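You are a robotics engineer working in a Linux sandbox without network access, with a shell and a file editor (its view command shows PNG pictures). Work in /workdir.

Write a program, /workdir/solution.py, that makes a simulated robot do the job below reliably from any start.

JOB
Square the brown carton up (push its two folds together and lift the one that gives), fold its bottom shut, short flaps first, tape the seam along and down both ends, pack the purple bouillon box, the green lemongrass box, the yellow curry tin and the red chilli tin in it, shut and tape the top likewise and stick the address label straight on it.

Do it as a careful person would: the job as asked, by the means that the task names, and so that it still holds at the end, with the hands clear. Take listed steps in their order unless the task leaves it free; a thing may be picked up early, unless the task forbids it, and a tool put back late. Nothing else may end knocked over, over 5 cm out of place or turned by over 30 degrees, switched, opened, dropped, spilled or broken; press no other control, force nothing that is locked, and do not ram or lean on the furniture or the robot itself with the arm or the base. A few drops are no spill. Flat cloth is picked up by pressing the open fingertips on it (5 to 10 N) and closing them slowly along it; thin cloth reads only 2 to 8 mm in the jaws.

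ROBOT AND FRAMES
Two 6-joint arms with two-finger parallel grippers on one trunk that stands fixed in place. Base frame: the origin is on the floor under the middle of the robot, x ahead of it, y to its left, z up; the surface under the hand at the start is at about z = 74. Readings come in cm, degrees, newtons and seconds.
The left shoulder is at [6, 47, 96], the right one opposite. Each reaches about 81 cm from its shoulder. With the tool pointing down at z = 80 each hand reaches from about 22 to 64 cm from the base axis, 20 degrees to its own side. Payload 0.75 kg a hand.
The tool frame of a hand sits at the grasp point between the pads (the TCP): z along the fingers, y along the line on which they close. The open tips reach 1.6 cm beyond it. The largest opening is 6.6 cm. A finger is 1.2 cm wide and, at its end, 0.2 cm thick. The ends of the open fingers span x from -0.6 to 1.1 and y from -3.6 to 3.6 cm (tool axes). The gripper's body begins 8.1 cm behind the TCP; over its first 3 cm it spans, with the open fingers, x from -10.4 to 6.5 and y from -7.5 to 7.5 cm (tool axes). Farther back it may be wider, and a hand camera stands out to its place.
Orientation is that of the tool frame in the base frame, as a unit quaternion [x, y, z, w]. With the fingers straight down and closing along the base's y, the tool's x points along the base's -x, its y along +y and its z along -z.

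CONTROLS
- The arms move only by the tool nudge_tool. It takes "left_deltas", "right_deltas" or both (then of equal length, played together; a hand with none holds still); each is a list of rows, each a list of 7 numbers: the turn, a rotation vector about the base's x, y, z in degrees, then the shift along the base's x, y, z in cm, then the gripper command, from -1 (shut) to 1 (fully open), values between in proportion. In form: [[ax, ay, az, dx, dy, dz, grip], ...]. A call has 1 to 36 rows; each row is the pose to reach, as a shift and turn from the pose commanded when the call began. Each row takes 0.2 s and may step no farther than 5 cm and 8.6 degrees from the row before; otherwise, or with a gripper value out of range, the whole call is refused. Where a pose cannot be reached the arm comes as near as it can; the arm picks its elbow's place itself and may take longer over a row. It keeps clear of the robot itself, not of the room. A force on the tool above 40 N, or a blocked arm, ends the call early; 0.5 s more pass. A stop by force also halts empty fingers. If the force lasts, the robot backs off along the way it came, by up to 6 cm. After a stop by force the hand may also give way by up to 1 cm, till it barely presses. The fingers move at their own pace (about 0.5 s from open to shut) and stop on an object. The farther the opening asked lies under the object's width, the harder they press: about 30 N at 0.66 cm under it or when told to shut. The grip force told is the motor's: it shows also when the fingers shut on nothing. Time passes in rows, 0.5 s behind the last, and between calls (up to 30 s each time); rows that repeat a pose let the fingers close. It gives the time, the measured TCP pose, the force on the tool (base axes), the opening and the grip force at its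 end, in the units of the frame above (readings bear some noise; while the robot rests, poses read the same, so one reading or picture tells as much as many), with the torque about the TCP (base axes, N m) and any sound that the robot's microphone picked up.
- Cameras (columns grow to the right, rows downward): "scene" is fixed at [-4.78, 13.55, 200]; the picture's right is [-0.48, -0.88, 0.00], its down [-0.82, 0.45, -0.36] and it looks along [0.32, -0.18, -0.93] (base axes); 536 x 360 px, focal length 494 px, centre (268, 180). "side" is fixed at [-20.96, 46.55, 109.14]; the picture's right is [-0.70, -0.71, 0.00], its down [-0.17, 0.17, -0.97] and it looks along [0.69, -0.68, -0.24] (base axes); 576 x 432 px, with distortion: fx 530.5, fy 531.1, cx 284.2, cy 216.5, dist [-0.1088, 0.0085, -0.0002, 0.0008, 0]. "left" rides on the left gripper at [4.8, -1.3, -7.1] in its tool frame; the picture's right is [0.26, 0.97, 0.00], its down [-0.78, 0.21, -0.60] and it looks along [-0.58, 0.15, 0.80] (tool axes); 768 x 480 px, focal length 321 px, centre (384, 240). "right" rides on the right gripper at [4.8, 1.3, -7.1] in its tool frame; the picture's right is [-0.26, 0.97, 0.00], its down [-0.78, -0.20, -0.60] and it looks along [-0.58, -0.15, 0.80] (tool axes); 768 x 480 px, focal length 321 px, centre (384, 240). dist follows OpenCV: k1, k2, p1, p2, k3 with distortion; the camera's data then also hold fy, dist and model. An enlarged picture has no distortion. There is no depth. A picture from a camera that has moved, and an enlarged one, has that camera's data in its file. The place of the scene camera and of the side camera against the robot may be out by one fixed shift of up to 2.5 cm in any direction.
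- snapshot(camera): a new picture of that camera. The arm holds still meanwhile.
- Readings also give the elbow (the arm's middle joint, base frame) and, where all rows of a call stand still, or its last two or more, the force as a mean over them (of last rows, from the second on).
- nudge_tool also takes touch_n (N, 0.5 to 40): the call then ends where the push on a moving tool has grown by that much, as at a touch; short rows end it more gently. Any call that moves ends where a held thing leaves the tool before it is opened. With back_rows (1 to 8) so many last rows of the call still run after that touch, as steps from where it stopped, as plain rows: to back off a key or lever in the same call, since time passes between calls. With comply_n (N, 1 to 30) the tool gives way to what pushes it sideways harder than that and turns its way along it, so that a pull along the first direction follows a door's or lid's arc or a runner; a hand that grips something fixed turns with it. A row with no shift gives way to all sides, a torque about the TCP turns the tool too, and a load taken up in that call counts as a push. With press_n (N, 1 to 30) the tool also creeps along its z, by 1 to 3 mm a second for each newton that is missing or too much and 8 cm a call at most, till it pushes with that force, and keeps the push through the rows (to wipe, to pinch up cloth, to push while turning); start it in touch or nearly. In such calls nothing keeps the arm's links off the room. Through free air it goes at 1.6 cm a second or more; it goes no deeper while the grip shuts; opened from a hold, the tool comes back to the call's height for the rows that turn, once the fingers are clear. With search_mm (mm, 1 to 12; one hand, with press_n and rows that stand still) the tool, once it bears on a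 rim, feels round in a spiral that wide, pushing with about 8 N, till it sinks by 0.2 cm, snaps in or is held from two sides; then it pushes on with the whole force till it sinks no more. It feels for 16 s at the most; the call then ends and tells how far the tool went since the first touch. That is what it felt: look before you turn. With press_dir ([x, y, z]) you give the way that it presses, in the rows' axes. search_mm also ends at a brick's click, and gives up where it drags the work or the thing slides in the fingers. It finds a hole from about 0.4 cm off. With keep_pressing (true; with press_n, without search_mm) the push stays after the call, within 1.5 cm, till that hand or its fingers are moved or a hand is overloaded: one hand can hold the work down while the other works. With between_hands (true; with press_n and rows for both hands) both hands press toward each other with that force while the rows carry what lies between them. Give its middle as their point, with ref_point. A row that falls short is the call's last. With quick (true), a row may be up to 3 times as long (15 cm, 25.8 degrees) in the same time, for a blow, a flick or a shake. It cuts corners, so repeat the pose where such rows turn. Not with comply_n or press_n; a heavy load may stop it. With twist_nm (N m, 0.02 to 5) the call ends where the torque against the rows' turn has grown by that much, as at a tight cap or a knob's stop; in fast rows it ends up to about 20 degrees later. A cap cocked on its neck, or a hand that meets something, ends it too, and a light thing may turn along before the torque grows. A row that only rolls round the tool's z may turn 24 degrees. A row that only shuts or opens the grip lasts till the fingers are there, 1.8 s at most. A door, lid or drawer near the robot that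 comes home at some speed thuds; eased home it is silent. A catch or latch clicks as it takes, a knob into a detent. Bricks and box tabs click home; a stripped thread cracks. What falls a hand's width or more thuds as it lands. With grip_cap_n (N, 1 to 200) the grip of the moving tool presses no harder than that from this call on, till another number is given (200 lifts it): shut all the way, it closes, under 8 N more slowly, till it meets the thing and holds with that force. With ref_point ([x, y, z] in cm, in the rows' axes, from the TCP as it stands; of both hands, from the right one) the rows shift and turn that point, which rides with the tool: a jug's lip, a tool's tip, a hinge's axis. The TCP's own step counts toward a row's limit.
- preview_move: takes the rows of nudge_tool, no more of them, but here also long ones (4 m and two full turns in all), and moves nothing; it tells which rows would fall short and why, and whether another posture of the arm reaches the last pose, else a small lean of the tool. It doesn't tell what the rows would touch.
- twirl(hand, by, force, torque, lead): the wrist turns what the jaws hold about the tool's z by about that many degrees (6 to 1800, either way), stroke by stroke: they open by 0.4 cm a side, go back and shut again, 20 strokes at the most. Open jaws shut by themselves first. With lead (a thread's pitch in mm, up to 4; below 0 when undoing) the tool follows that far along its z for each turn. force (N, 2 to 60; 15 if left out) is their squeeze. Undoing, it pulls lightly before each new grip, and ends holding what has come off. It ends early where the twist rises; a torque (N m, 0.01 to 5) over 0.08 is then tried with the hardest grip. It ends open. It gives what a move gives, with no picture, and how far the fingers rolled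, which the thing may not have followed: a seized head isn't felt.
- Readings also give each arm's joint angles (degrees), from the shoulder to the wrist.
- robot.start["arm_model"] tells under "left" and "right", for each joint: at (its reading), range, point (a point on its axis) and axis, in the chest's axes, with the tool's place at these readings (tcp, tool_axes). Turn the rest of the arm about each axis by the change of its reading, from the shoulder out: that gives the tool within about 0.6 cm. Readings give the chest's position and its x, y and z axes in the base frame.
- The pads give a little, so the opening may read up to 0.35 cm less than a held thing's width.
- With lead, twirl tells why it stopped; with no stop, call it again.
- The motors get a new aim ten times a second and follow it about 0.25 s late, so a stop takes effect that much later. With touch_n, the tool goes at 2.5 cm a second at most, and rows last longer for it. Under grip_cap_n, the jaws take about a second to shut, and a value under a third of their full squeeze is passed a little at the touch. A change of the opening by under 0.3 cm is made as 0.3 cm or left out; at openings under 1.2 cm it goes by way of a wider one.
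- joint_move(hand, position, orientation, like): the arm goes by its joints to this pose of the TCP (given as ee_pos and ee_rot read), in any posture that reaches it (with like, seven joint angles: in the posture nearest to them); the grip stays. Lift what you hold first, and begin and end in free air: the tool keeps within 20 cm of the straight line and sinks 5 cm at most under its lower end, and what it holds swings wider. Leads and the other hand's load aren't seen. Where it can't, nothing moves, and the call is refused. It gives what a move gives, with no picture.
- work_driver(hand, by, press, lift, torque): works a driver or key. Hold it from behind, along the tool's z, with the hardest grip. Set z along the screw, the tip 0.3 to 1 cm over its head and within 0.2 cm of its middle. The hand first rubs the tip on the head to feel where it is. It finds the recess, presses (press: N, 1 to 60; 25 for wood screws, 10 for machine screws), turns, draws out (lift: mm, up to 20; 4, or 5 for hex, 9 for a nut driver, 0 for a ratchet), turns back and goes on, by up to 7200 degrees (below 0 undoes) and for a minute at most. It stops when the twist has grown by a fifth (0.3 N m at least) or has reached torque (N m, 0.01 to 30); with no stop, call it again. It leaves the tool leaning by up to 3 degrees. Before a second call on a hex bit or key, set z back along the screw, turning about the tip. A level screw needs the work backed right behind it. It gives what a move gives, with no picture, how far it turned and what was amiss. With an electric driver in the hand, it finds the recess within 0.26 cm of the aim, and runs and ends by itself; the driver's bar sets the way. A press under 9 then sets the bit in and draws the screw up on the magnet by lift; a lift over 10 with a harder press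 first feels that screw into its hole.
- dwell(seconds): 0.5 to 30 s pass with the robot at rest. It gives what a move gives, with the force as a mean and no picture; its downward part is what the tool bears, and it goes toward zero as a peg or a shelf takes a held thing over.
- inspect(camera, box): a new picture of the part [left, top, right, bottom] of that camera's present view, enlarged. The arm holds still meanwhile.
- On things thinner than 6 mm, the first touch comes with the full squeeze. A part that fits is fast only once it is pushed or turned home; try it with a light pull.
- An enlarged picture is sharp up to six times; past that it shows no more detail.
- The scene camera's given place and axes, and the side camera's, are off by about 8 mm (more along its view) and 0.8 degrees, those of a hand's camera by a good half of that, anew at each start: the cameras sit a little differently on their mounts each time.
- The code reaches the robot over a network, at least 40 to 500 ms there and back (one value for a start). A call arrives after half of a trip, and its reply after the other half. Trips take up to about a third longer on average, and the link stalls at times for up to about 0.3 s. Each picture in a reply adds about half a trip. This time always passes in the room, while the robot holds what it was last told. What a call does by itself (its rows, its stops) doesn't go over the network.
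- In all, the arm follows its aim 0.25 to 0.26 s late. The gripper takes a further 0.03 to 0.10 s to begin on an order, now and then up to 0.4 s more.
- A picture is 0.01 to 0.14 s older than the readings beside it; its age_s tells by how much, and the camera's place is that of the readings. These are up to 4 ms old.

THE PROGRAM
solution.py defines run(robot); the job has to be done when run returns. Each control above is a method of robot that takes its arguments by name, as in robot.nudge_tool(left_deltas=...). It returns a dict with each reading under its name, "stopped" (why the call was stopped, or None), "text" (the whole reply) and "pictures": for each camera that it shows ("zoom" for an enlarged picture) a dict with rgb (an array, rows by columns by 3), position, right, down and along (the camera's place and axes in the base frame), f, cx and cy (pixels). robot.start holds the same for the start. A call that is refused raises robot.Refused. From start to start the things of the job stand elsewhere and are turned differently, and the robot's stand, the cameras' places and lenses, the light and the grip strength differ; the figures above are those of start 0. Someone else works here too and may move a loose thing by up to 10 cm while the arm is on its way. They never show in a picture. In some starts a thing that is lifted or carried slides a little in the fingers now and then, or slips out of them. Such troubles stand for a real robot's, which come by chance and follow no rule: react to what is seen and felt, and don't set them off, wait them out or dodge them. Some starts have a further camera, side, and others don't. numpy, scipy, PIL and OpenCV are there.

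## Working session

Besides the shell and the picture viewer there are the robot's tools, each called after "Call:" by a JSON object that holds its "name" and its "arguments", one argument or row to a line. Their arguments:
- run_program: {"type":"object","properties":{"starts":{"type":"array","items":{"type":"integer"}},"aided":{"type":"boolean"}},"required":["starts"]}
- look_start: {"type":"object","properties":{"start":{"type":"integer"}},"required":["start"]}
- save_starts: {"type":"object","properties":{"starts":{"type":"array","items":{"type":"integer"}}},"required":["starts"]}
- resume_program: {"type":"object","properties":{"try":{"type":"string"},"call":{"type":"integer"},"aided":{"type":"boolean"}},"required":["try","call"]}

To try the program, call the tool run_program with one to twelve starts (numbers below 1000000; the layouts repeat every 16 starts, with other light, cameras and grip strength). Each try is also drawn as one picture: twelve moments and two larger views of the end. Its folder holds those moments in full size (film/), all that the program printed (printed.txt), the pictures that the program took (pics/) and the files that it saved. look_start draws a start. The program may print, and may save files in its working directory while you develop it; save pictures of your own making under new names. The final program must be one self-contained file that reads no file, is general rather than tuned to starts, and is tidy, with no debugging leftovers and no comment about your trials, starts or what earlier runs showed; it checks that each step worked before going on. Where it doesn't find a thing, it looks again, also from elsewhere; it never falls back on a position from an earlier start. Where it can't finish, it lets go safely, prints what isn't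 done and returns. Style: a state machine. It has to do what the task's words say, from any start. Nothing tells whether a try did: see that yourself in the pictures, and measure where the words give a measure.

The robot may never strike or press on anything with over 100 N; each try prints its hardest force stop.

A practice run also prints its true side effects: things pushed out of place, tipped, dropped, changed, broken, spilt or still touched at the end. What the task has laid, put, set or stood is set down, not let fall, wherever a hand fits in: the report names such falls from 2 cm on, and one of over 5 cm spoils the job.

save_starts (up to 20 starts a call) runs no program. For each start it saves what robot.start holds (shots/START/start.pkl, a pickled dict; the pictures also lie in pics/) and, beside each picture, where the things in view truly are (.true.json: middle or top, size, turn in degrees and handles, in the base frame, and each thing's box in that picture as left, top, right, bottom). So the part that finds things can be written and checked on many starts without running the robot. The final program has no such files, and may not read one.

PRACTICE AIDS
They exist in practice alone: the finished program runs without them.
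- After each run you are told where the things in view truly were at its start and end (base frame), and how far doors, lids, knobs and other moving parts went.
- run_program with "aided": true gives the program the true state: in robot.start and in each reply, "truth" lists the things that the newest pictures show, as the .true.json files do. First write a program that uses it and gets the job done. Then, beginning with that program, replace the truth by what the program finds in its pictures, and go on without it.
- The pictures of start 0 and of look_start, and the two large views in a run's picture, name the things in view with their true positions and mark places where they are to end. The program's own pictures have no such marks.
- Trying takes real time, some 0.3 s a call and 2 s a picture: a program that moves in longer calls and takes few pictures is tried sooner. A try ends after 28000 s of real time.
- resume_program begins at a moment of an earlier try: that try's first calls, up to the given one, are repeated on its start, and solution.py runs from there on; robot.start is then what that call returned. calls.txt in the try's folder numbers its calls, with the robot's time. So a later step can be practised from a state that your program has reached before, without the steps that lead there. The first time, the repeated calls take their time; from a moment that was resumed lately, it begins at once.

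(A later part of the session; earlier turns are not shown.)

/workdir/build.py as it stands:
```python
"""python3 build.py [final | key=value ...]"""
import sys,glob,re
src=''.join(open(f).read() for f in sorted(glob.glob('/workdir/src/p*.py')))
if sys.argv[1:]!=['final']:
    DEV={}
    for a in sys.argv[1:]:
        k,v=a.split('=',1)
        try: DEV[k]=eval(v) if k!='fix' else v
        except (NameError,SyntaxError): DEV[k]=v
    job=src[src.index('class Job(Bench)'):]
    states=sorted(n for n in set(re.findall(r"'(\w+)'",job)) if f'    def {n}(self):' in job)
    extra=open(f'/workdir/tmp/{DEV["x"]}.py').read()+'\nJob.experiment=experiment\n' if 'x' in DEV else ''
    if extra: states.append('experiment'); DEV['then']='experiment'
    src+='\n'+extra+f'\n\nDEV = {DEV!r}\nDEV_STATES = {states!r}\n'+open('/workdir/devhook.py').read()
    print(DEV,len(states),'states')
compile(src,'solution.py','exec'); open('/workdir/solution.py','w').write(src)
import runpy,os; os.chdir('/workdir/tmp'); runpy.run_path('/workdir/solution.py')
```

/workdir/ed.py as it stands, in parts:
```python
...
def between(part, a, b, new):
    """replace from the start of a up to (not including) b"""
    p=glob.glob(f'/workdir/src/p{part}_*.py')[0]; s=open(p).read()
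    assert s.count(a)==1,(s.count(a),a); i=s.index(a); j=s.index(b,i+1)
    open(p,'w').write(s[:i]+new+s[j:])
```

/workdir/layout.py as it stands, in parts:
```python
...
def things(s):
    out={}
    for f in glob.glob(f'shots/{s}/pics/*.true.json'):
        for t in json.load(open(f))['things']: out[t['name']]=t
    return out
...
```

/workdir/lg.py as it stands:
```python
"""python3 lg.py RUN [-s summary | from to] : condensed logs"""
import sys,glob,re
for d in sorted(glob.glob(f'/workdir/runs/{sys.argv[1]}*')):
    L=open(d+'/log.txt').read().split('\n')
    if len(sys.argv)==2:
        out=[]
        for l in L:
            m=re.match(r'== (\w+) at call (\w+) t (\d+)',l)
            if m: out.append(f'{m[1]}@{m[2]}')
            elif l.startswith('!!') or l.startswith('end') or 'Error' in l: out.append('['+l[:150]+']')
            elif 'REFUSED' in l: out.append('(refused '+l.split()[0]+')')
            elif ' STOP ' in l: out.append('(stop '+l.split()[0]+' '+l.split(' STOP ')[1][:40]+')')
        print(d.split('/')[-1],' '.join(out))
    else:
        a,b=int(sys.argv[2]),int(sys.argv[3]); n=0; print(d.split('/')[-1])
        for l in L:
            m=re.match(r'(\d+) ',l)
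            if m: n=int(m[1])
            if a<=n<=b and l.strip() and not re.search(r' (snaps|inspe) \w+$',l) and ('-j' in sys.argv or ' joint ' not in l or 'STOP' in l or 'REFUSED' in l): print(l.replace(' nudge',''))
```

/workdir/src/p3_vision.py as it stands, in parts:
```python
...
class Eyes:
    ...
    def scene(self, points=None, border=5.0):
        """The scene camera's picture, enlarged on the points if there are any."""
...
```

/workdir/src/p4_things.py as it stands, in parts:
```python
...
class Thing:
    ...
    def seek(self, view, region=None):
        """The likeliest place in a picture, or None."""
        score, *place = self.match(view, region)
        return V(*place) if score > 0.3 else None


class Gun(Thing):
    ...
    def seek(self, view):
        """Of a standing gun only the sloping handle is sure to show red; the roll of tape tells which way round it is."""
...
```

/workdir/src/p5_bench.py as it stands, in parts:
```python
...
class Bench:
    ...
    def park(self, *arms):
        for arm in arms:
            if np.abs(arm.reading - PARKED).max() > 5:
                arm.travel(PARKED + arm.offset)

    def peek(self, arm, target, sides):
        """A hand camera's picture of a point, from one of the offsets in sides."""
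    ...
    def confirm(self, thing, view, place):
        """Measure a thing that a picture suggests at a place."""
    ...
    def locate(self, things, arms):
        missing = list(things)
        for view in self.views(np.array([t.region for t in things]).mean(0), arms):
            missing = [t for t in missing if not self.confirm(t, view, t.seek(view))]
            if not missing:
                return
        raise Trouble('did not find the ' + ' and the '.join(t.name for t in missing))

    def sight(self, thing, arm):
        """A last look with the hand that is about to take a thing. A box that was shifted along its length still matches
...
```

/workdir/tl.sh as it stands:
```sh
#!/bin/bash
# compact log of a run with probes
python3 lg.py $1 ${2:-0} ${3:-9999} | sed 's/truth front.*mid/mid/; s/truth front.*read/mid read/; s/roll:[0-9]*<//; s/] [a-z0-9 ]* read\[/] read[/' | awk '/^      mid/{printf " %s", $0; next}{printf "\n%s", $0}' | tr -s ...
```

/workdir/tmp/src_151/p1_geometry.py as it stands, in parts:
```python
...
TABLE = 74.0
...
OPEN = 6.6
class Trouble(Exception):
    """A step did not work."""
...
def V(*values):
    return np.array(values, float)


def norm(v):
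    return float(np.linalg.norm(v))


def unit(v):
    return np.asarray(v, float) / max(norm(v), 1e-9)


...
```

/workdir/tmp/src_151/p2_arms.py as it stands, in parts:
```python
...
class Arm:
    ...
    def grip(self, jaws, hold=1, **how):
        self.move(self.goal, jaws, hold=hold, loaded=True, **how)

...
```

```bash
cd /workdir && sed -n 1,215p src/p6_job.py
```

```text
# ------------------------------------------------------------------- the job

TASKS = ('square the carton', 'fold its bottom', 'tape its bottom', 'pack the goods', 'fold its top', 'tape its top', 'stick the label on')
PINCH_U, SCOOP_TILT, SCOOP_DEPTH, TUBE, BENT, FLAP_LOAD = 13.0, 50, 2.3, 25.2, 7, 6.8
GUN_ANGLE, RESCUES, PATIENCE = 41, 6, 22
CLASP = V(11.35 - 3.3 * sind(40), 3.3 * cosd(40) - 7.85, 0)


class Job(Bench):
    """Each state is a method that does one step, checks it and names the next state."""

    # Where to go on after trouble in a state, if not in the same one.
    AFTER_TROUBLE = dict(calibrate='survey', stand_up='make_room', square='make_room', long_flaps='short_flaps',
                         fetch_gun='find_gun', hang_gun='find_gun', tape='find_gun', return_gun='find_gun', check_tape='hold_shut')

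    def __init__(self, robot):
        super().__init__(robot)
        self.done, self.depth, self.gun_home, self.gun_grip, self.sag = 0, None, None, None, None
        self.taped, self.rescues = False, 0

    def run(self, state='survey'):
        effort = {}
        while state:
            stage = state, self.done, len(self.packed)
            effort[stage] = effort.get(stage, 0) + 1
            if effort[stage] > PATIENCE:
                self.let_go()
                break
            try:
                state = getattr(self, state)()
            except (Trouble, self.hands.robot.Refused) as trouble:
                print(f'{state}: {trouble}')
                effort[stage] += 3
                self.let_go()
                state = self.AFTER_TROUBLE.get(state, state)
        left_over = TASKS[self.done:] + ('put the gun back',) * (self.gun_home is not None)
        print(f'Not done: {", ".join(left_over)}.' if left_over else 'The carton is packed, taped and labelled.')

    def let_go(self):
        """Put down what is held, open the hands and take them away; each part is tried whatever the others do."""
        def clear(arm):
            arm.held = np.zeros((0, 3))
            arm.goal = arm.pose
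            arm.grip(min(OPEN, arm.width + 2.5), grip_cap_n=200)
            if self.hands.room(arm, arm.q) < 3 or arm.tip[2] < TABLE + 15:
                back = shifted(arm.goal, -4 * arm.goal[:3, 2])
                arm.move([back, shifted(back, Z * 6)], cm=1.5, loaded=True)

        def attempt(step, *args):
            try:
                step(*args)
            except (Trouble, self.hands.robot.Refused) as trouble:
                print(f'while letting go: {trouble}')
        put_back, self.put_back = self.put_back, None
        for _ in range(2):
            if put_back and any(arm.jaws == 0 and arm.width > 1.4 for arm in self.hands.arms):
                attempt(put_back)
        for step, arm in product((clear, self.park), (self.right, self.left)):
            attempt(step, arm)

    # Looking round

    def survey(self):
        self.eyes.forget()
        self.hands.obstacles = {'unseen': [block(np.eye(4), (19, 85), (-100, 100), (0, 84))]}
        self.park(self.left, self.right)
        for view in self.views(self.flat.region, self.hands.arms):
            place = self.flat.seek(view)
            if place is not None:
                self.eyes.errors[30:] = place
                if self.eyes.calibrate(view if view.arm else self.eyes.scene(at(on_table(*place), FLAT_CARTON), 9), FLAT_CARTON):
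                    return 'calibrate'
        raise Trouble('did not find the flat carton')

    def calibrate(self):
        """Picture the carton from widely different postures, which shows each joint's offset."""
        middle, rng = at(on_table(*self.eyes.errors[30:]), (7.5, 0, 0)), self.hands.rng
        for arm in self.hands.arms:
            postures = []
            while len(postures) < 40:
                eye = middle + rng.uniform((max(-24, 21 - middle[0]), -25, 22), (14, 25, 38)) + Y * 8 * arm.sign
                T = arm.look_pose(eye, middle + rng.normal(0, (4, 4, 0)), heading(rng.uniform(0, 360)) + Z * rng.uniform(-0.3, 0.5))
                postures += [q for q in arm.postures(T) if arm.margin(q) > 8 and abs(q[3]) < 120 and self.hands.room(arm, q) > 5][:1]
            spread, chosen = np.array(postures) * (1, 1, 1, 0.6, 1, 0.3), [0]
            while len(chosen) < 9:
                chosen.append(int(np.linalg.norm(spread[:, None] - spread[chosen], axis=2).min(1).argmax()))
            fitted = 0
            while chosen:
                k = min(chosen, key=lambda k: np.abs(postures[k] - arm.q).sum())
                chosen.remove(k)
                arm.travel(postures[k])
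                self.hands.call('dwell', seconds=0.5)
                fitted += self.eyes.calibrate(self.eyes.hand(arm, balance=True), FLAT_CARTON)
            self.park(arm)
            if fitted < 6:
                raise Trouble(f'the {arm.side} camera\'s pictures of the carton do not agree')
        return 'take_stock'

    def take_stock(self):
        for things in ([self.flat], self.goods + [self.label], [self.gun]):
            self.locate(things, self.hands.arms)
        del self.hands.obstacles['unseen']
        self.edge = min(thing.points[:, 0].min() for thing in self.goods + [self.flat])
        self.border = min(22, max(good.points[:, 1].max() for good in self.goods) + 2.5)
        self.work = V(np.clip(self.edge + 11.5, 40, 41), -14.5, -46)
        return 'make_room'

    # Squaring the carton

    @staticmethod
    def scoop_pose(T, v, z):
        return T @ tip_pose(aim(tilt(Y, SCOOP_TILT), X), V(PINCH_U, v, z), 3.5)

    @staticmethod
    def raising(T, table, *stages):
        """Tool poses under the carton's near edge, by its angle, by how far its far edge has slid on and by the opening."""
        return [T @ pose(aim(tilt(Y, min(SCOOP_TILT, 92 - BENT - a)), X), V(PINCH_U, 12.7 + slid, table + 0.5) - TUBE * V(0, cosd(a), -sind(a)))
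                @ pose(p=(0, -width / 2, SCOOP_DEPTH - TIP)) for a, slid, width in stages]

    def scoop_path(self, T):
        return [self.scoop_pose(T, -13.8, z) for z in (8, 0)] + self.raising(T, 0, (5, 0, OPEN), (45, 1, 0), (90, -13, 0))

    def holding_down(self, T, blocks):
        """The left hand's way down onto the flat carton, as near to the right hand as it reaches, or None."""
        for x, y in ((3, -2), (1, -3), (-1, -4), (-3, -4)):
            p = at(T, (x, y, 1.2))
            for lean in (25, 35, 44):
                path = [tip_pose(aim(tilt((p - self.left.shoulder) * (1, 1, 0), lean), -Z), p + Z * z) for z in (7, 0)]
                if self.hands.allows(self.left, path, blocks, OPEN):
                    return path
        return None

    def sweep(self, place):
        """Places that the flat carton passes on its way to a new one. It turns with the hand only while it slides,
        so a turn on the spot goes by a detour toward the robot."""
        start, end = (T @ pose(p=7.5 * X) for T in (self.flat.pose, on_table(*place)))
        cm, degrees = gap(start, end)
        detour = -4 * X * (cm < 4 and degrees > 2)
        return [place_of(shifted(blend(start, end, t), detour * (1 - abs(2 * t - 1))) @ pose(p=-7.5 * X)) for t in np.linspace(0, 1, 5)]

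    def in_the_way(self, blocks):
        return [good for good in self.goods if distance(blocks, at(good.pose, good.hull)).min() < 0.4]

    def scoop_place(self):
        """The nearest place of the flat carton at which the right hand has room to scoop it up."""
        rim = grid(*self.flat.extents[0][:2], (1, 1), 9)[::9]
        fixed, now = self.gun.blocks() + self.label.blocks(), at(self.flat.pose, rim)
        low, high = np.minimum(now.min(0), (0, -49, 0)), np.maximum(now.max(0), (63, 20, 99))
        room = min(0.8, distance(fixed, now).min() - 0.05)
        moves = [(np.hypot(x, y) + 0.3 * abs(a), x, y, a) for x in np.arange(-9, 18, 1.5) for y in np.arange(-12, 13, 1.5) for a in range(-24, 41, 4)]
        best = None
        for cost, x, y, a in sorted(moves):
            if best and cost > best[0]:
                break
            middle = at(self.flat.pose, 7.5 * X) + (x, y, 0)
            place = place_of(pose(turn(Z, self.flat.place[2] + a), middle) @ pose(p=-7.5 * X))
            T, spare = on_table(*place), 0.9 * (cost > 0)
            start = self.scoop_pose(T, -13.8, 0)
            hand = at(start, self.right.shapes[-1])
            if min(start[0, 3] - self.edge + 1.5, distance(FURNITURE[1:], hand).min() + 0.3, distance(fixed, hand).min() - 0.5) < spare:
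                continue
            hold = self.right.plan(self.scoop_path(T))[0] > 5 + spare * 3 and self.holding_down(shifted(T, V(1, -1, 0) * (0.4 + 0.6 * spare)), fixed)
            if not hold:
                continue
            way = self.sweep(place)
            swept = np.vstack([at(on_table(*p), rim) for p in way])
            if distance(fixed, swept).min() > room and (swept >= low - 0.1).all() and (swept <= high + 0.1).all():
                blocks = [b for p in way[1:] if cost > 0 for b in self.flat.blocks(p)]
                blocks += [block(T, (2, 22), (-28, -12), (0, 5)), block(hold[1], (-3, 8), (-4, 4), (-12, -6))]
                cost += 7 * len(self.in_the_way(blocks))
                if not best or cost < best[0]:
                    best = cost, place, blocks
        if not best:
            raise Trouble('no room to pick the carton up')
        return best[1:]

    def make_room(self):
        """Clear the goods from where the carton is worked on, and draw it to where it can be picked up."""
        self.park(self.left, self.right)
        self.locate([self.flat] + self.goods, self.hands.arms)
        place, needed = self.scoop_place()
        needed += [block(on_table(*self.work), (-15, 15), (-15, 15), (0, 18), 15)]
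        blocking = self.in_the_way(needed) or [good for good in self.goods if not self.gettable(good, good.place)]
        if blocking:
            if not any(self.move_aside(good, needed) for good in blocking):
                self.no_plan('no free place for the goods')
            return 'make_room'
        if norm(place - self.flat.place) < 0.1:
            return 'stand_up'
        arm, old = self.right, self.flat.place
        away = bearing(at(self.flat.pose, 7.5 * X) - arm.shoulder) - old[2]
        K = tip_pose(aim(tilt(heading(away), 15), -heading(away)), V(7.5, 0, 1.0))
        arm.grip(OPEN, hold=0)
        arm.goto([shifted(self.flat.pose @ K, Z * 6), on_table(*place) @ K])
        self.sight(self.flat, arm)
        arm.move(shifted(self.flat.pose @ K, Z * 1.0))
        arm.feel(-Z, 3)
        sink = arm.goal[2, 3] - (self.flat.pose @ K)[2, 3] - 0.3
        arm.move([shifted(on_table(*p) @ K, Z * sink) for p in self.sweep(place)], cm=1, deg=3, loaded=True)
        arm.shift(Z * 7, loaded=True)
        self.park(arm)
        self.locate([self.flat], self.hands.arms)
        if norm(self.flat.place - place) > 0.7 * norm(old - place) + 0.7:
            raise Trouble('the carton did not follow the hand')
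        return 'make_room'

    def stand_up(self):
        """While the left hand holds the carton down, slide a finger under its back flap; raise it on its far edge and grip it."""
        left, arm = self.hands.arms
        self.hands.move({}, {left: OPEN, arm: OPEN}, hold=0)
        arm.goto(self.scoop_path(self.flat.pose))
        self.sight(self.flat, arm)
        hold = self.holding_down(self.flat.pose, self.hands.blocks(['carton']))
```

```bash
cd /workdir && sed -n 868,1003p src/p6_job.py
```

```text
        for z, share in ((19.5 - good.level, 0), (8, 0), (4, 1), (0, 1)):
            T = pose(turn(X, roll * good.row * share) @ turn(Z, facing) @ turn(Y, pitch) @ turn(Z, -bearing(K[:3, 0])))
            foot = V(0, (3.7 if good.round else 3.25) * good.row * share, good.level + z - at(T, good.hull)[:, 2].min())
            path.append(self.box.pose @ shifted(T, foot) @ K)
        return path

    def pack(self):
        arm, box, good = self.right, self.box, self.loose[0]
        self.park(self.left, self.right)
        self.see_box()
        if self.find_inside(good, arm, glance=True):
            return 'pack' if self.loose else 'short_flaps'
        self.locate(self.loose, self.hands.arms)
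        grasps = list(self.packing_grasps(good, good.place))
        if not grasps:
            self.bring_in_reach(good)
            return 'pack'
        K = arm.choose(grasps, lambda K: [good.pose @ K])
        self.take(good, arm, K)
        good.level = self.floor_for(good)

        def worth(how):
            path = self.packing_path(good, K, *how)
            hand = np.vstack([at(T, arm.shapes[round(good.width + 1)]) for T in dense(path, 1.5)])
            return box.room_inside(hand) - how[1] / 50 + min(arm.plan(path)[0], 5)
        try:
            how = max([(facing, roll) for facing in (0, 180) for roll in range(8, 21, 2)], key=worth)
            arm.goto(self.packing_path(good, K, *how))
            self.check_grip(good, arm)
            self.see_box(arm)
            path = self.packing_path(good, K, *how)
            arm.move(path[0])
            arm.settle(path[0], 1)
            bottom, path = path[-1][2, 3], [shifted(T, arm.lag) for T in path]
            arm.move(path[1], cm=2, carrying=True)
            arm.move(path[2:], cm=1.2, loaded=True, carrying=True)
            if arm.pose[2, 3] - bottom > 0.75:
                path[2:] = [shifted(T, box.pose[:3, 1] * 0.7 * good.row) for T in path[2:]]
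                arm.move(path[2:], cm=1.2, loaded=True, carrying=True)
        finally:
            good.level = 0.0
        self.release(good, arm)
        arm.move(path[2::-1], cm=2, loaded=True)
        if not self.find_inside(good, arm):
            raise Trouble(f'the {good.name} is not in the carton')
        return 'pack' if self.loose else 'short_flaps'

    def floor_for(self, good):
        return 2 * BOARD + sum(g.height for g in self.packed if g.row == good.row)

    def find_inside(self, good, arm, glance=False):
        """Look into the carton for a good; one that is found there counts as packed."""
        x, y = self.box.state[:2]
        target = V(x, y, TABLE + 3)
        view = self.eyes.scene(self.box.points) if glance else self.peek(arm, target, [Z * 31 + heading(a) * 2 for a in (0, 180)])
        good.level = self.floor_for(good)
        place = good.seek(view, (x - 10, x + 10, y - 10, y + 10))
        if place is None or (np.abs(at(inv(self.box.pose), V(*place[:2], 0))[:2]) > (10, 6.5)).any():
            good.level = 0.0
            return False
        good.place = place
        good.fit([view], place)
        self.hands.obstacles.pop(good.name, None)
        self.packed.append(good)
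        self.done = 3 if self.loose else 4
        return True

    # The label

    def clear_of_box(self, path):
        """If the left hand would meet the shut carton on a path, slide the carton along its length with that hand's fingertips."""
        box, left = self.box, self.left
        hand = np.vstack([at(T, left.shapes[4]) for T in dense(path, 1)])
        cm = next((cm for cm in (0, 2, 3, 4, 5) if distance(box.blocks(), hand - cm * box.pose[:3, 0]).min() > 1.2), 6)
        if cm:
            poke = lambda x, z: box.pose @ tip_pose(aim(tilt(X, 30), -X), V(x - 11.2, 0, z))
            left.grip(OPEN, hold=0)
            left.goto([poke(-3, 14), poke(-3, 5), poke(cm, 5)])
            left.move([poke(-3, 5), poke(cm, 5), poke(cm - 3, 5), poke(cm - 3, 14)], cm=1, loaded=True)
            box.state[:2] += cm * box.pose[:2, 0]
            self.note(box)
            self.park(left)
            self.see_box()

    def stick_label(self):
        """Draw the label off its feeder, lay it along the back flap and dab it down with the other hand."""
        left, right = self.hands.arms
        box, label = self.box, self.label
        self.see_box()
        self.locate([label], self.hands.arms)
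        flat_hand = aim(tilt(X, 65), -Y)
        end = lambda x, z=0.0: label.pose @ tip_pose(flat_hand, V(x - 5.7, 0, 7.5 + z))
        top = lambda: box.pose @ pose(p=(0, 3, box.top))
        lay = lambda x, z: top() @ tip_pose(flat_hand, V(x, 0, z))
        dab = lambda x, z: top() @ tip_pose(aim(tilt(V(-1, 1, 0), 25), -Y), V(x, 0, z))
        self.clear_of_box([end(-5, 3), end(-2.5), end(1.3), end(-2, 1.5), end(-6, 6)])
        left.grip(3.5, hold=0)
        left.goto([end(-5, 3), end(-3), end(1.3), end(-8, 15), lay(-2.5, 13), lay(-4.4, 0.6)])
        self.sight(label, left)
        left.move(end(-2.5))
        left.settle(end(-2.5), 1)
        left.shift(label.pose[:3, 0] * 3.8, cm=1)
        left.grip(0)
        left.move([end(-2, 1.5), end(-6, 6), end(-8, 15)], cm=0.9, loaded=True)
        right.grip(0, hold=0)
        right.goto([dab(11, 9), dab(3, 0), dab(-4, 0)])
        left.held = grid((-4, 4), (-7, 7), (2, 12), 3)
        left.goto([lay(-2.5, 13), lay(-4.4, 0.6)])
        self.see_box(right, needed=False)
        left.move(lay(-2.5, 11))
        left.move([lay(-2.5, 6.3), lay(-3.5, 4), lay(-4.4, 0.6)], cm=0.8, loaded=True)
        left.held = np.zeros((0, 3))
        right.move([dab(3.8, 3), dab(3.8, -0.6), dab(3.8, -0.6), dab(3.8, 1.5), dab(0, 1.5), dab(0, -0.6)], cm=1.2, loaded=True)
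        left.grip(0.8)
        left.move(lay(-8, 1.2), cm=0.5, loaded=True)
        left.move(lay(-14, 6))
        for x in (-2.5, -4.6):
            right.move([shifted(right.goal, Z * 2.1), dab(x, 1.5), dab(x, -0.6)], cm=1.2, loaded=True)
        right.shift(Z * 8, loaded=True)
        self.park(left, right)
        return 'check_label'

    def check_label(self):
        box, label = self.box, self.label
        self.see_box()
        label.level = box.top - 7.5
        if not label.fit([self.eyes.scene(box.points)], place_of(box.pose @ pose(p=3 * Y)), 2.0, 25):
            raise Trouble('the label is not on the carton')
        if abs(wrap(label.place[2] - box.state[2])) > 6:
            raise Trouble('the label is askew')
        self.done = len(TASKS)
        return None


def run(robot):
    Job(robot).run()
```

```bash
cd /workdir && cp -r src tmp/src_161 && python3 - <<'EOF'
from ed import *
between(5, '    def views(self, region, arms):', '    def confirm(self, thing, view, place):', '''    def look_over(self, spot, arms, close=False):
        """The nearest hand's picture of a spot on the table: a wide one, or a close one from as straight above as the hand gets."""
        target = V(*spot[:2], TABLE)
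        arm = min(arms, key=lambda arm: norm(arm.shoulder - target))
        back = (arm.shoulder - target) * (1, 1, 0)
        height, shorts = (27, V(0, 3) + max(0, norm(back) - 60)) if close else (38, (10, 18, 26))
        arm.grip(OPEN, hold=0)
        view = self.peek(arm, target, [unit(back) * d + Z * height for d in shorts])
        self.park(arm)
        return view

    def views(self, region, arms):
        """Pictures of a region: from the scene camera, again with the free arms out of its way, then from their cameras."""
        yield self.eyes.scene()
        self.park(*arms)
        yield self.eyes.scene()
        x0, x1, y0, y1 = region
        for u, v in ((0.4, 0.35), (0.5, 0.55), (0.35, 0.8), (0.6, 0.2), (0.7, 0.8)):
            yield self.look_over((x0 + u * (x1 - x0), y0 + v * (y1 - y0)), arms)

''')
between(5, '    def locate(self, things, arms):', '    def sight(self, thing, arm):', '''    def locate(self, things, arms):
        """Find things. One that no picture shows clearly, being half hidden or in shade, is sought again from close above
        its last place and the places that the pictures suggest."""
        hints = {thing: [thing.place] for thing in things}
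        for view in self.views(np.array([thing.region for thing in things]).mean(0), arms):
            for thing, places in list(hints.items()):
                places.append(thing.seek(view))
                if self.confirm(thing, view, places[-1]):
                    del hints[thing]
            if not hints:
                return
        for thing, places in hints.items():
            views = (self.look_over(place, arms, close=True) for place in places if place is not None)
            if not any(self.confirm(thing, view, thing.seek(view)) for view in views):
                raise Trouble(f'did not find the {thing.name}')

''')
EOF
sed -n 28,95p src/p5_bench.py; python3 build.py src=161_start1133 call=524; grep -n 'src=\|def resume\|CFG\|call' build.py | head
```

```text
        for arm in arms:
            if np.abs(arm.reading - PARKED).max() > 5:
                arm.travel(PARKED + arm.offset)

    def peek(self, arm, target, sides):
        """A hand camera's picture of a point, from one of the offsets in sides."""
        poses = [arm.look_pose(target + side, target, heading(a) + Z / 5) for side in sides for a in range(0, 360, 30)]
        poses = [T for T in poses if self.hands.allows(arm, [T], room=3)]
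        if not poses:
            raise Trouble('no place to look from')
        arm.goto([arm.choose(poses, lambda T: [T])])
        return self.eyes.hand(arm)

    def look_over(self, spot, arms, close=False):
        """The nearest hand's picture of a spot on the table: a wide one, or a close one from as straight above as the hand gets."""
        target = V(*spot[:2], TABLE)
        arm = min(arms, key=lambda arm: norm(arm.shoulder - target))
        back = (arm.shoulder - target) * (1, 1, 0)
        height, shorts = (27, V(0, 3) + max(0, norm(back) - 60)) if close else (38, (10, 18, 26))
        arm.grip(OPEN, hold=0)
        view = self.peek(arm, target, [unit(back) * d + Z * height for d in shorts])
        self.park(arm)
        return view

    def views(self, region, arms):
        """Pictures of a region: from the scene camera, again with the free arms out of its way, then from their cameras."""
        yield self.eyes.scene()
        self.park(*arms)
        yield self.eyes.scene()
        x0, x1, y0, y1 = region
        for u, v in ((0.4, 0.35), (0.5, 0.55), (0.35, 0.8), (0.6, 0.2), (0.7, 0.8)):
            yield self.look_over((x0 + u * (x1 - x0), y0 + v * (y1 - y0)), arms)

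    def confirm(self, thing, view, place):
        """Measure a thing that a picture suggests at a place."""
        if place is None:
            return False
        close = view if view.arm else self.eyes.scene(at(thing.posed(place), thing.solids))
        if thing.fit([close], place, 1.0):
            self.note(thing)
            return True
        return False

    def locate(self, things, arms):
        """Find things. One that no picture shows clearly, being half hidden or in shade, is sought again from close above
        its last place and the places that the pictures suggest."""
        hints = {thing: [thing.place] for thing in things}
        for view in self.views(np.array([thing.region for thing in things]).mean(0), arms):
            for thing, places in list(hints.items()):
                places.append(thing.seek(view))
                if self.confirm(thing, view, places[-1]):
                    del hints[thing]
            if not hints:
                return
        for thing, places in hints.items():
            views = (self.look_over(place, arms, close=True) for place in places if place is not None)
            if not any(self.confirm(thing, view, thing.seek(view)) for view in views):
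                raise Trouble(f'did not find the {thing.name}')

    def sight(self, thing, arm):
        """A last look with the hand that is about to take a thing. A box that was shifted along its length still matches
        at its sides, so more of its rim must be found; less will do where a thing was doubted and then found again."""
        doubts = sum(norm(spot - thing.place[:2]) < 1 for spot in self.doubted)
        more = 0.13 * ((thing in self.goods and not thing.round) - min(doubts, 2))
        views, how = [self.eyes.hand(arm)], (thing.place, 0.6, 10, more)
        if not (thing.fit(views, *how) or thing.fit(views + [self.eyes.scene(thing.points)], *how)):
            self.doubted.append(thing.place[:2])
            raise Trouble(f'the {thing.name} is not where it was')
{'src': '161_start1133', 'call': 524} 20 states
3:src=''.join(open(f).read() for f in sorted(glob.glob('/workdir/src/p*.py')))
```

Call:
{"name": "resume_program", "arguments": {
  "try": "161_start1133",
  "call": 524,
  "aided": true
}}

```text
start 1133: the program ran to its end; ended at 1414 s after 361 calls; force stops 0; side effects: none; picture: runs/162_start1133/film.png
truly, at the start (base frame, cm): purple bouillon box middle [33.8, -0.9, 75.6], turned 157.0 degrees; brown carton inside top [38.3, -24.2, 81.8], turned -82.0 degrees; green lemongrass box middle [32.9, 10.7, 75.7], turned -48.0 degrees; yellow curry tin middle [44.5, -6.1, 75.9], turned -116.0 degrees; red chilli tin middle [52.9, 10.4, 75.8], turned -53.0 degrees; address label middle [61.4, 6.8, 81.5], turned -93.0 degrees; brown carton left wall middle [42.2, -20.1, 74.8], turned to 2.0 degrees (shut 90.0, open 0.0); brown carton left bottom flap middle [33.8, -21.4, 74.8], turned to 0.0 degrees (shut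 90.0, open 0.0); brown carton front bottom flap middle [33.9, -24.9, 74.2], turned to 0.0 degrees (shut 90.0, open 0.0); brown carton left top flap middle [50.6, -18.9, 74.8], turned to 0.0 degrees (shut 90.0, open 0.0); brown carton back wall middle [44.9, -38.4, 75.1], turned to 178.0 degrees (shut 90.0, open 0.0); brown carton front top flap middle [51.5, -22.3, 74.2], turned to 0.0 degrees (shut 90.0, open 0.0); brown carton back bottom flap middle [36.1, -39.7, 75.1], turned to 0.0 degrees (shut 90.0, open 0.0); green dip pot middle [31.2, 47.2, 75.8], turned -90.0 degrees; brown carton back top flap middle [53.7, -37.1, 75.1], turned to 0.0 degrees (shut 90.0, open 0.0); brown carton right wall middle [45.4, -41.9, 74.4], turned to 2.0 degrees (shut 90.0, open 0.0)
truly, at the end (base frame, cm): brown carton middle [47.8, -8.8, 79.2], turned -44.0 degrees; purple bouillon box middle [45.9, -12.2, 76.3], turned -38.0 degrees; brown carton inside top [42.5, -14.3, 74.8], turned -44.0 degrees; green lemongrass box middle [40.2, -17.2, 76.4], turned -43.0 degrees; yellow curry tin middle [46.1, -10.9, 79.8], turned -17.0 degrees; red chilli tin middle [40.0, -16.8, 79.9], turned 25.0 degrees; address label middle [44.9, -12.6, 84.6], turned -134.0 degrees; wooden leg middle [41.1, -73.2, 78.0], turned -90.0 degrees; wooden leg middle [41.1, -78.8, 78.0], turned -90.0 degrees; wooden leg middle [41.1, -84.4, 78.0], turned -90.0 degrees; thumb nut middle [34.1, -82.5, 74.6], turned -90.0 degrees; wooden leg middle [41.1, -90.0, 78.0], turned -90.0 degrees; green dip pot middle [31.2, 47.2, 75.8], turned -90.0 degrees; snuffer lid middle [32.1, -90.4, 75.1], turned -90.0 degrees; steel drip dish middle [54.6, -73.5, 75.0], turned -90.0 degrees; red tape gun middle [55.3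, -59.2, 76.9], turned 7.0 degrees
truly, parts that move: brown carton left wall turns from 90 (shut) to 0 (open) degrees: 2 at the start, 2 to 135 on the way, 87.5 at the end; brown carton left bottom flap turns from 90 (shut) to 0 (open) degrees: 0 at the start, 0 to 153.8 on the way, 89.7 at the end; brown carton front bottom flap turns from 90 (shut) to 0 (open) degrees: 0 at the start, -1.3 to 90.4 on the way, 90 at the end; brown carton left top flap turns from 90 (shut) to 0 (open) degrees: 0 at the start, 0 to 155.7 on the way, 93.2 at the end; brown carton back wall turns from 90 (shut) to 0 (open) degrees: 178 at the start, 45 to 178 on the way, 92.5 at the end; brown carton front top flap turns from 90 (shut) to 0 (open) degrees: 0 at the start, -51.6 to 90.4 on the way, 90.4 at the end; brown carton back bottom flap turns from 90 (shut) to 0 (open) degrees: 0 at the start, -27.9 to 90.5 on the way, 90 at the end; brown carton back top flap turns from 90 (shut) to 0 (open) degrees: 0 at the start, -54.3 to 90.5 on the way, 90.3 at the end
The carton is packed, taped and labelled.
```

```bash
cd /workdir && grep '^!!\|^==' runs/162_start1133/log.txt | head -20; ./tl.sh 162_start1133 524 575 170 | grep green; python3 build.py src=161_start1117 call=433 stop=short_flaps
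```

```text
== pack at call 524 t 0 cpu 1
== pack at call 578 t 906 cpu 3
== pack at call 607 t 942 cpu 4
== pack at call 638 t 982 cpu 5
== pack at call 660 t 1012 cpu 7
== short_flaps at call 688 t 1049 cpu 8
== long_flaps at call 721 t 1105 cpu 9
== fetch_gun at call 745 t 1144 cpu 10
== hang_gun at call 756 t 1167 cpu 12
== tape at call 766 t 1179 cpu 12
== return_gun at call 799 t 1238 cpu 13
== find_gun at call 806 t 1264 cpu 13
== find_gun at call 822 t 1301 cpu 17
== find_gun at call 838 t 1337 cpu 21
== check_tape at call 839 t 1340 cpu 22
== stick_label at call 853 t 1358 cpu 22
== check_label at call 883 t 1413 cpu 23
!! The carton is packed, taped and labelled.
 fit 528_002 green share 0.55 n 46 x[53.5 -30.2 44.7] sd 0.06 | box [53.9, -30.3, 75.7] -135.0 t0 | pot [31.2, 47.2, 75.8] -90.0 t0
 fit 532_005 green share 0.54 n 45 x[53.5 -30.2 44.8] sd 0.06 | box [53.9, -30.3, 75.7] -135.0 t0 | pot [31.2, 47.2, 75.8] -90.0 t0
 fit 548_006 green share 0.47 n 37 x[53.5 -30. 45.8] sd 0.08 | box [53.9, -30.3, 75.7] -135.0 t0 | pot [31.2, 47.2, 75.8] -90.0 t0
 fit 556_007 green share 1.00 n 78 x[53.6 -30.1 44.8] sd 0.05 | box [53.9, -30.3, 75.7] -135.0 t0 | pot [31.2, 47.2, 75.8] -90.0 t0
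 fit 560_008 green share 1.00 n 87 x[53.6 -30.2 44.9] sd 0.05 | box [53.9, -30.3, 75.7] -135.0 t0
{'src': '161_start1117', 'call': 433, 'stop': 'short_flaps'} 20 states
```

Call:
{"name": "resume_program", "arguments": {
  "try": "161_start1117",
  "call": 433,
  "aided": true
}}

```text
start 1117: the program ran to its end; ended at 1224 s after 303 calls; force stops 0; side effects: none; picture: runs/163_start1117/film.png
truly, at the start (base frame, cm): brown carton middle [42.7, -23.6, 74.2], turned -82.0 degrees; purple bouillon box middle [33.8, -0.9, 75.6], turned 157.0 degrees; brown carton inside top [38.3, -24.2, 81.8], turned -82.0 degrees; green lemongrass box middle [32.9, 10.7, 75.7], turned -48.0 degrees; yellow curry tin middle [44.5, -6.1, 75.9], turned -116.0 degrees; red chilli tin middle [52.9, 10.4, 75.8], turned -53.0 degrees; address label middle [61.4, 6.8, 81.5], turned -93.0 degrees; blue toothpick holder middle [31.2, 23.5, 76.9], turned -90.0 degrees; brown carton left bottom flap middle [33.8, -21.4, 74.8], turned to 0.0 degrees (shut 90.0, open 0.0); brown carton left wall middle [42.2, -20.1, 74.8], turned to 2.0 degrees (shut 90.0, open 0.0); brown carton front bottom flap middle [33.9, -24.9, 74.2], turned to 0.0 degrees (shut 90.0, open 0.0); black pepper shaker middle [38.4, 26.5, 76.8], turned -90.0 degrees; brown carton left top flap middle [50.6, -18.9, 74.8], turned to 0.0 degrees (shut 90.0, open 0.0); brown carton front top flap middle [51.5, -22.3, 74.2], turned to 0.0 degrees (shut 90.0, open 0.0); small sherry glass middle [31.2, 30.5, 76.8], turned -90.0 degrees; brown carton back bottom flap middle [36.1, -39.7, 75.1], turned to 0.0 degrees (shut 90.0, open 0.0)
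truly, at the end (base frame, cm): brown carton middle [45.9, -10.2, 79.2], turned -48.0 degrees; purple bouillon box middle [42.6, -12.5, 76.3], turned 137.0 degrees; brown carton inside top [40.1, -15.3, 74.8], turned -48.0 degrees; green lemongrass box middle [37.4, -17.5, 76.4], turned 132.0 degrees; yellow curry tin middle [43.7, -11.9, 79.8], turned 17.0 degrees; red chilli tin middle [37.9, -18.1, 79.9], turned -161.0 degrees; address label middle [61.4, 6.8, 81.5], turned -93.0 degrees; brown carton back top flap middle [33.6, -22.0, 87.7], turned to -26.3 degrees (shut 90.0, open 0.0); brown carton left top flap middle [32.9, -7.2, 87.7], turned to -0.0 degrees (shut 90.0, open 0.0); brown carton front top flap middle [47.0, -9.1, 87.8], turned to -24.0 degrees (shut 90.0, open 0.0); brown carton right top flap middle [47.8, -23.9, 87.7], turned to 0.1 degrees (shut 90.0, open 0.0); brown carton back wall middle [34.8, -20.9, 79.2], turned to 92.6 degrees (shut 90.0, open 0.0); brown carton left wall middle [32.9, -7.2, 79.2], turned to 87.4 degrees (shut 90.0, open 0.0); brown carton right wall middle [47.8, -23.9, 79.2], turned to 87.4 degrees (shut 90.0, open 0.0); brown carton back bottom flap middle [37.7, -18.4, 74.2], turned to 90.3 degrees (shut 90.0, open 0.0); brown carton left bottom flap middle [35.5, -9.9, 74.6], turned to 90.0 degrees (shut 90.0, open 0.0)
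truly, parts that move: brown carton left bottom flap turns from 90 (shut) to 0 (open) degrees: 0 at the start, 0 to 151.2 on the way, 90 at the end; brown carton left wall turns from 90 (shut) to 0 (open) degrees: 2 at the start, 2 to 135 on the way, 87.4 at the end; brown carton front bottom flap turns from 90 (shut) to 0 (open) degrees: 0 at the start, -0.2 to 90.4 on the way, 90.2 at the end; brown carton left top flap turns from 90 (shut) to 0 (open) degrees: 0 at the start, 0 to 0 on the way, -0 at the end; brown carton front top flap turns from 90 (shut) to 0 (open) degrees: 0 at the start, -53.3 to 10.7 on the way, -24 at the end; brown carton back bottom flap turns from 90 (shut) to 0 (open) degrees: 0 at the start, -27.4 to 90.5 on the way, 90.3 at the end; brown carton back wall turns from 90 (shut) to 0 (open) degrees: 178 at the start, 45 to 178 on the way, 92.6 at the end; brown carton right bottom flap turns from 90 (shut) to 0 (open) degrees: -0 at the start, -0.1 to 157.5 on the way, 90 at the end
pack: the green lemongrass box is not where it was
```

```bash
cd /workdir && grep '^!!\|^==' runs/163_start1117/log.txt | head -20; ./tl.sh 163_start1117 433 740 150 | grep 'green\|purple\|^!!'; ./tl.sh 162_start1133 799 840 170
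```

```text
== pack at call 433 t 0 cpu 1
!! pack: the green lemongrass box is not where it was
== pack at call 479 t 830 cpu 15
== pack at call 532 t 925 cpu 31
== pack at call 583 t 1001 cpu 35
== pack at call 618 t 1054 cpu 39
== pack at call 650 t 1101 cpu 40
== pack at call 683 t 1149 cpu 41
== pack at call 705 t 1181 cpu 42
== short_flaps at call 735 t 1224 cpu 43
 fit 437_002 green share 0.94 n 78 x[32.5 10.8 131.5] sd 0.06 | box [32.9, 10.7, 75.7] -48.0 t0 | pot [31.2, 47.2, 75.8] -90.0 t0
 fit 448_005 purple share 0.32 n 25 x[42.4 7.5 90.1] sd 0.10 | box [43.5, 7.3, 75.6] 90.0 t0
 fit 452_006 purple share 0.52 n 37 x[43. 7.4 88.7] sd 0.11 | box [43.5, 7.3, 75.6] 90.0 t0
 fit 460_007 purple share 0.40 n 31 x[42.6 7.6 85.9] sd 0.10 | box [43.5, 7.3, 75.6] 90.0 t0
 fit 464_008 purple share 1.00 n 76 x[43.1 7.5 89.9] sd 0.05 | box [43.5, 7.3, 75.6] 90.0 t0
 fit 469_009 green share 0.51 n 39 x[32.5 10.6 128.9] sd 0.14 | box [32.9, 10.7, 75.7] -48.0 t0
 fit 470_010 green share 0.57 n 69 x[32.5 10.9 130.3] sd 0.07 | box [32.9, 10.7, 75.7] -48.0 t0
!! pack: the green lemongrass box is not where it was
 fit 483_012 green share 0.90 n 75 x[32.5 10.8 131.5] sd 0.06 | box [32.9, 10.7, 75.7] -48.0 t0 | pot [31.2, 47.2, 75.8] -90.0 t0
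 fit 494_015 purple share 0.39 n 30 x[42.4 7.4 90.2] sd 0.09 | box [43.5, 7.3, 75.6] 90.0 t0
 fit 498_016 purple share 0.40 n 29 x[42.8 7.4 84.3] sd 0.11 | box [43.5, 7.3, 75.6] 90.0 t0
 fit 506_017 purple share 0.42 n 32 x[43. 7.5 91.3] sd 0.10 | box [43.5, 7.3, 75.6] 90.0 t0
 fit 510_018 purple share 1.00 n 76 x[43.1 7.5 89.9] sd 0.05 | box [43.5, 7.3, 75.6] 90.0 t0
 fit 515_019 green share 0.61 n 46 x[32.5 10.6 129.4] sd 0.12 | box [32.9, 10.7, 75.7] -48.0 t0
 fit 536_021 green share 0.65 n 54 x[56.2 -27.3 60.1] sd 0.06 | box [56.7, -27.6, 75.7] 60.0 t0 | pot [31.2, 47.2, 75.8] -90.0 t0
 fit 547_024 purple share 0.39 n 30 x[42.4 7.5 90.2] sd 0.10 | box [43.5, 7.3, 75.6] 90.0 t0
 fit 551_025 purple share 0.43 n 31 x[42.9 7.3 88.1] sd 0.12 | box [43.5, 7.3, 75.6] 90.0 t0
 fit 559_026 purple share 0.46 n 36 x[42.9 7.5 90.2] sd 0.10 | box [43.5, 7.3, 75.6] 90.0 t0
 fit 563_027 purple share 1.00 n 76 x[43.1 7.5 89.9] sd 0.05 | box [43.5, 7.3, 75.6] 90.0 t0
 fit 568_028 purple share 0.96 n 74 x[43.1 7.3 90. ] sd 0.06 | box [43.5, 7.3, 75.6] 90.0 t0
 fit 587_030 purple share 0.63 n 46 x[38.4 7.2 61.2] sd 0.07 | box [38.8, 7.1, 75.6] 61.0 t0
 fit 588_031 green share 0.65 n 54 x[56.2 -27.3 60.1] sd 0.06 | box [56.7, -27.6, 75.7] 60.0 t0 | pot [31.2, 47.2, 75.8] -90.0 t0
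 fit 597_034 purple share 0.97 n 69 x[38. 7.1 60.2] sd 0.10 | box [38.8, 7.1, 75.6] 61.0 t0
 fit 619_036 purple share 0.88 n 37 x[41.7 -12.6 133. ] sd 0.07 | box [42.2, -13.0, 76.4] 133.0 t1
 fit 624_038 green share 0.65 n 54 x[56.2 -27.3 60.1] sd 0.06 | box [56.7, -27.6, 75.7] 60.0 t0 | pot [31.2, 47.2, 75.8] -90.0 t0
 fit 630_041 green share 1.00 n 79 x[56.2 -27.3 60. ] sd 0.09 | box [56.7, -27.6, 75.7] 60.0 t0
 fit 651_043 green share 0.93 n 27 x[36.6 -17.5 132.7] sd 0.08 | box [37.4, -17.5, 76.4] 132.0 t0

162_start1133
799 1238s tape:1980 L6 tip[46.6 -1.9 89.2] lag[-0.2 0.1 0.2] a0 F[0 -0 -4] w6.61
== return_gun at call 799 t 1238 cpu 13
802 1250s lay_gun:2000<return_gun:2011 R36 tip[43.7 -51 115.2] lag[0 -0.1 0.2] a0 F[8 -0 2] w2.20
803 1256s lay_gun:2000<return_gun:2011 R26 tip[49.3 -61.5 98.1] lag[0.4 0.2 0.3] a1 F[0 -1 -1] w2.20
804 1261s lay_gun:2001<return_gun:2011 R22 tip[49.7 -61.4 75.5] lag[0.2 0.1 0.1] a0 F[-8 2 1] w2.18
805 1262s lay_gun:2003<return_gun:2011 R2 tip[49.9 -61.4 75.5] lag[-0 0.1 0.1] a0 F[-3 1 1] w6.61
806 1264s lay_gun:2004<return_gun:2011 R5 tip[49.9 -61.3 86.8] lag[0 -0 -0.2] a0 F[0 1 -5] w6.61
== find_gun at call 806 t 1264 cpu 13
 fit 809_047 red share 0.57 n 51 x[54.4 -58.7 -0.1] sd 0.08 | tin [39.8, -17.4, 79.9] 26.0 t0 | gun [55.1, -59.3, 76.9] 6.0 t0
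 fit 810_048 red share 0.76 n 28 x[38. -60.3 170.9] sd 0.19 | tin [39.8, -17.4, 79.9] 26.0 t0 | gun [55.1, -59.3, 76.9] 6.0 t0
 fit 811_072 red share 0.86 n 71 x[53.2 -58.2 0.9 7.1 -1.7] sd 0.42 | tin [39.8, -17.4, 79.9] 26.0 t0 | gun [55.1, -59.3, 76.9] 6.0 t0
 fit 811_093 red share 0.93 n 76 x[54. -58.8 4.4 2.6 -0.4] sd 0.40 | tin [39.8, -17.4, 79.9] 26.0 t0 | gun [55.1, -59.3, 76.9] 6.0 t0
 fit 811_094 red share 0.94 n 78 x[54.2 -58.8 5.5 1.4 0.3] sd 0.40 | tin [39.8, -17.4, 79.9] 26.0 t0 | gun [55.1, -59.3, 76.9] 6.0 t0
 fit 811_100 red share 0.89 n 73 x[53.5 -58.4 2.2 5.5 -1. ] sd 0.40 | tin [39.8, -17.4, 79.9] 26.0 t0 | gun [55.1, -59.3, 76.9] 6.0 t0
 fit 811_101 red share 0.90 n 75 x[53.4 -58.2 2.5 5.7 0. ] sd 0.39 | tin [39.8, -17.4, 79.9] 26.0 t0 | gun [55.1, -59.3, 76.9] 6.0 t0
 fit 811_115 red share 0.93 n 79 x[54.5 -58.9 7.6 -0.7 2. ] sd 0.21 | tin [39.8, -17.4, 79.9] 26.0 t0 | gun [55.1, -59.3, 76.9] 6.0 t0
 fit 811_121 red share 0.94 n 78 x[54.2 -58.8 5.4 1.5 0.3] sd 0.40 | tin [39.8, -17.4, 79.9] 26.0 t0 | gun [55.1, -59.3, 76.9] 6.0 t0
 fit 811_122 red share 0.94 n 78 x[54.3 -58.8 6. 1. 0.9] sd 0.39 | tin [39.8, -17.4, 79.9] 26.0 t0 | gun [55.1, -59.3, 76.9] 6.0 t0
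 fit 811_128 red share 0.93 n 76 x[53.7 -58.5 3.5 4.1 -0.3] sd 0.40 | tin [39.8, -17.4, 79.9] 26.0 t0 | gun [55.1, -59.3, 76.9] 6.0 t0
 fit 811_129 red share 0.92 n 76 x[53.5 -58.3 3.1 5.1 0.5] sd 0.40 | tin [39.8, -17.4, 79.9] 26.0 t0 | gun [55.1, -59.3, 76.9] 6.0 t0
 fit 812_133 card share 0.83 n 240 x[42.1 -15. -43.2 92.5 90. 90. 90. 90. 89.9 90. 90. 89.9] sd 0.03
 truth front[47.6 -9.2 79.2] yaw -43.0 tilt 90 
813 1274s rescue_gun:2074<find_gun:2030 R1 tip[32.7 -68.9 104.8] lag[0.1 -0.1 -0 ] a0 F[1 -3 -2] w5.00
 fit 815_134 red share 1.00 n 45 x[54.7 -59. 6.5] sd 0.23 | tin [39.8, -17.4, 79.9] 26.0 t0 | gun [55.1, -59.3, 76.9] 6.0 t0
816 1279s rescue_gun:2079<find_gun:2030 R7 tip[41.7 -62.5 75.5] lag[-0 0.2 -0.3] a0 F[2 -1 3] w5.00
817 1280s rescue_gun:2080<find_gun:2030 R2 tip[41.7 -62.5 75.4] lag[-0 0.1 -0.1] a0 F[4 -2 5] w2.18
818 1288s rescue_gun:2089<find_gun:2030 R36 tip[55.3 -57.9 108.9] lag[0.3 -0.3 0.9] a2 F[-1 1 -2] w2.18
819 1290s rescue_gun:2089<find_gun:2030 R6 tip[64.3 -59.4 104.7] lag[0.4 -0.3 1.1] a2 F[-9 3 -6] w2.18
820 1298s rescue_gun:2091<find_gun:2030 R32 tip[41.2 -62.2 75.5] lag[-0 -0 0] a0 F[-6 2 1] w2.18
821 1299s rescue_gun:2091<find_gun:2030 R2 tip[41.2 -62.3 75.5] lag[-0 0 0] a0 F[-5 2 2] w4.97
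822 1301s rescue_gun:2092<find_gun:2030 R5 tip[41 -62.2 86.5] lag[0.2 -0.1 -0 ] a0 F[1 0 -5] w4.97
== find_gun at call 822 t 1301 cpu 17
 fit 825_135 red share 0.58 n 53 x[54.1 -58.5 0.5] sd 0.08 | tin [39.8, -17.4, 79.9] 26.0 t0 | gun [54.8, -59.1, 76.9] 7.0 t0
 fit 826_136 red share 0.76 n 29 x[37.8 -60.2 171.6] sd 0.19 | tin [39.8, -17.4, 79.9] 26.0 t0 | gun [54.8, -59.1, 76.9] 7.0 t0
 fit 827_153 red share 0.82 n 71 x[53.5 -58.5 3.4 3.9 -1.7] sd 0.39 | tin [39.8, -17.4, 79.9] 26.0 t0 | gun [54.8, -59.1, 76.9] 7.0 t0
 fit 827_154 red share 0.93 n 80 x[53.9 -58.6 5.4 1.9 -0.2] sd 0.40 | tin [39.8, -17.4, 79.9] 26.0 t0 | gun [54.8, -59.1, 76.9] 7.0 t0
 fit 827_160 red share 0.90 n 77 x[53. -58. 1.5 7. -1.7] sd 0.39 | tin [39.8, -17.4, 79.9] 26.0 t0 | gun [54.8, -59.1, 76.9] 7.0 t0
 fit 827_181 red share 0.92 n 79 x[53.8 -58.6 5.1 2.4 -0.3] sd 0.40 | tin [39.8, -17.4, 79.9] 26.0 t0 | gun [54.8, -59.1, 76.9] 7.0 t0
 fit 827_182 red share 0.91 n 79 x[53.9 -58.6 6. 1.3 0.3] sd 0.41 | tin [39.8, -17.4, 79.9] 26.0 t0 | gun [54.8, -59.1, 76.9] 7.0 t0
 fit 827_188 red share 0.88 n 77 x[53.3 -58.2 3.1 5.1 -0.9] sd 0.39 | tin [39.8, -17.4, 79.9] 26.0 t0 | gun [54.8, -59.1, 76.9] 7.0 t0
 fit 827_189 red share 0.84 n 73 x[53. -58. 2.5 6.2 -0.4] sd 0.42 | tin [39.8, -17.4, 79.9] 26.0 t0 | gun [54.8, -59.1, 76.9] 7.0 t0
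 fit 827_202 red share 0.90 n 79 x[54.2 -58.8 7.2 -0.2 0.6] sd 0.20 | tin [39.8, -17.4, 79.9] 26.0 t0 | gun [54.8, -59.1, 76.9] 7.0 t0
 fit 827_203 red share 0.94 n 83 x[54.2 -58.7 7.9 -0.6 1.7] sd 0.20 | tin [39.8, -17.4, 79.9] 26.0 t0 | gun [54.8, -59.1, 76.9] 7.0 t0
 fit 827_209 red share 0.93 n 81 x[54. -58.7 6.3 1. 0.3] sd 0.39 | tin [39.8, -17.4, 79.9] 26.0 t0 | gun [54.8, -59.1, 76.9] 7.0 t0
 fit 827_210 red share 0.89 n 78 x[54. -58.6 6.6 0.8 0.9] sd 0.39 | tin [39.8, -17.4, 79.9] 26.0 t0 | gun [54.8, -59.1, 76.9] 7.0 t0
 fit 827_216 red share 0.90 n 77 x[53.4 -58.3 4. 4.2 -0.2] sd 0.40 | tin [39.8, -17.4, 79.9] 26.0 t0 | gun [54.8, -59.1, 76.9] 7.0 t0
 fit 827_217 red share 0.87 n 74 x[53.1 -58. 3.3 5.6 0.5] sd 0.43 | tin [39.8, -17.4, 79.9] 26.0 t0 | gun [54.8, -59.1, 76.9] 7.0 t0
 fit 827_218 red share 0.73 n 61 x[52.5 -57.3 1.6 8.9 1.8] sd 0.45 | tin [39.8, -17.4, 79.9] 26.0 t0 | gun [54.8, -59.1, 76.9] 7.0 t0
 fit 828_221 card share 0.84 n 228 x[42.1 -15. -43.2 92.4 90. 90. 90. 90. 89.9 90. 90. 89.9] sd 0.03
 truth front[47.6 -9.2 79.2] yaw -43.0 tilt 90 
829 1310s rescue_gun:2074<find_gun:2030 R1 tip[32.7 -69 104.8] lag[0.1 -0.1 -0.1] a0 F[4 -4 2] w4.97
 fit 831_222 red share 0.98 n 44 x[54.4 -58.8 6.9] sd 0.23 | tin [39.8, -17.4, 79.9] 26.0 t0 | gun [54.8, -59.1, 76.9] 7.0 t0
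832 1315s rescue_gun:2079<find_gun:2030 R7 tip[41.2 -62.2 75.2] lag[0.2 -0 0 ] a0 F[1 -1 3] w4.97
833 1317s rescue_gun:2080<find_gun:2030 R2 tip[41.2 -62.2 75.1] lag[0.2 -0.1 0.1] a0 F[-3 -0 5] w2.18
834 1325s rescue_gun:2089<find_gun:2030 R36 tip[55.7 -58.2 109.1] lag[-0 0 0.6] a1 F[1 0 -0] w2.18
835 1327s rescue_gun:2089<find_gun:2030 R6 tip[64.4 -59.7 104.8] lag[0.4 -0 1.1] a2 F[-12 4 -7] w2.18
836 1334s rescue_gun:2091<find_gun:2030 R32 tip[41.6 -62.3 75.8] lag[-0.4 0 -0.2] a1 F[0 1 2] w2.18
837 1336s rescue_gun:2091<find_gun:2030 R2 tip[41.5 -62.4 75.7] lag[-0.3 0.1 -0.2] a1 F[-2 0 2] w4.97
838 1337s rescue_gun:2092<find_gun:2030 R5 tip[41.3 -62.4 86.3] lag[-0.1 0.1 0.2] a1 F[1 -1 -4] w4.97
== find_gun at call 838 t 1337 cpu 21
```

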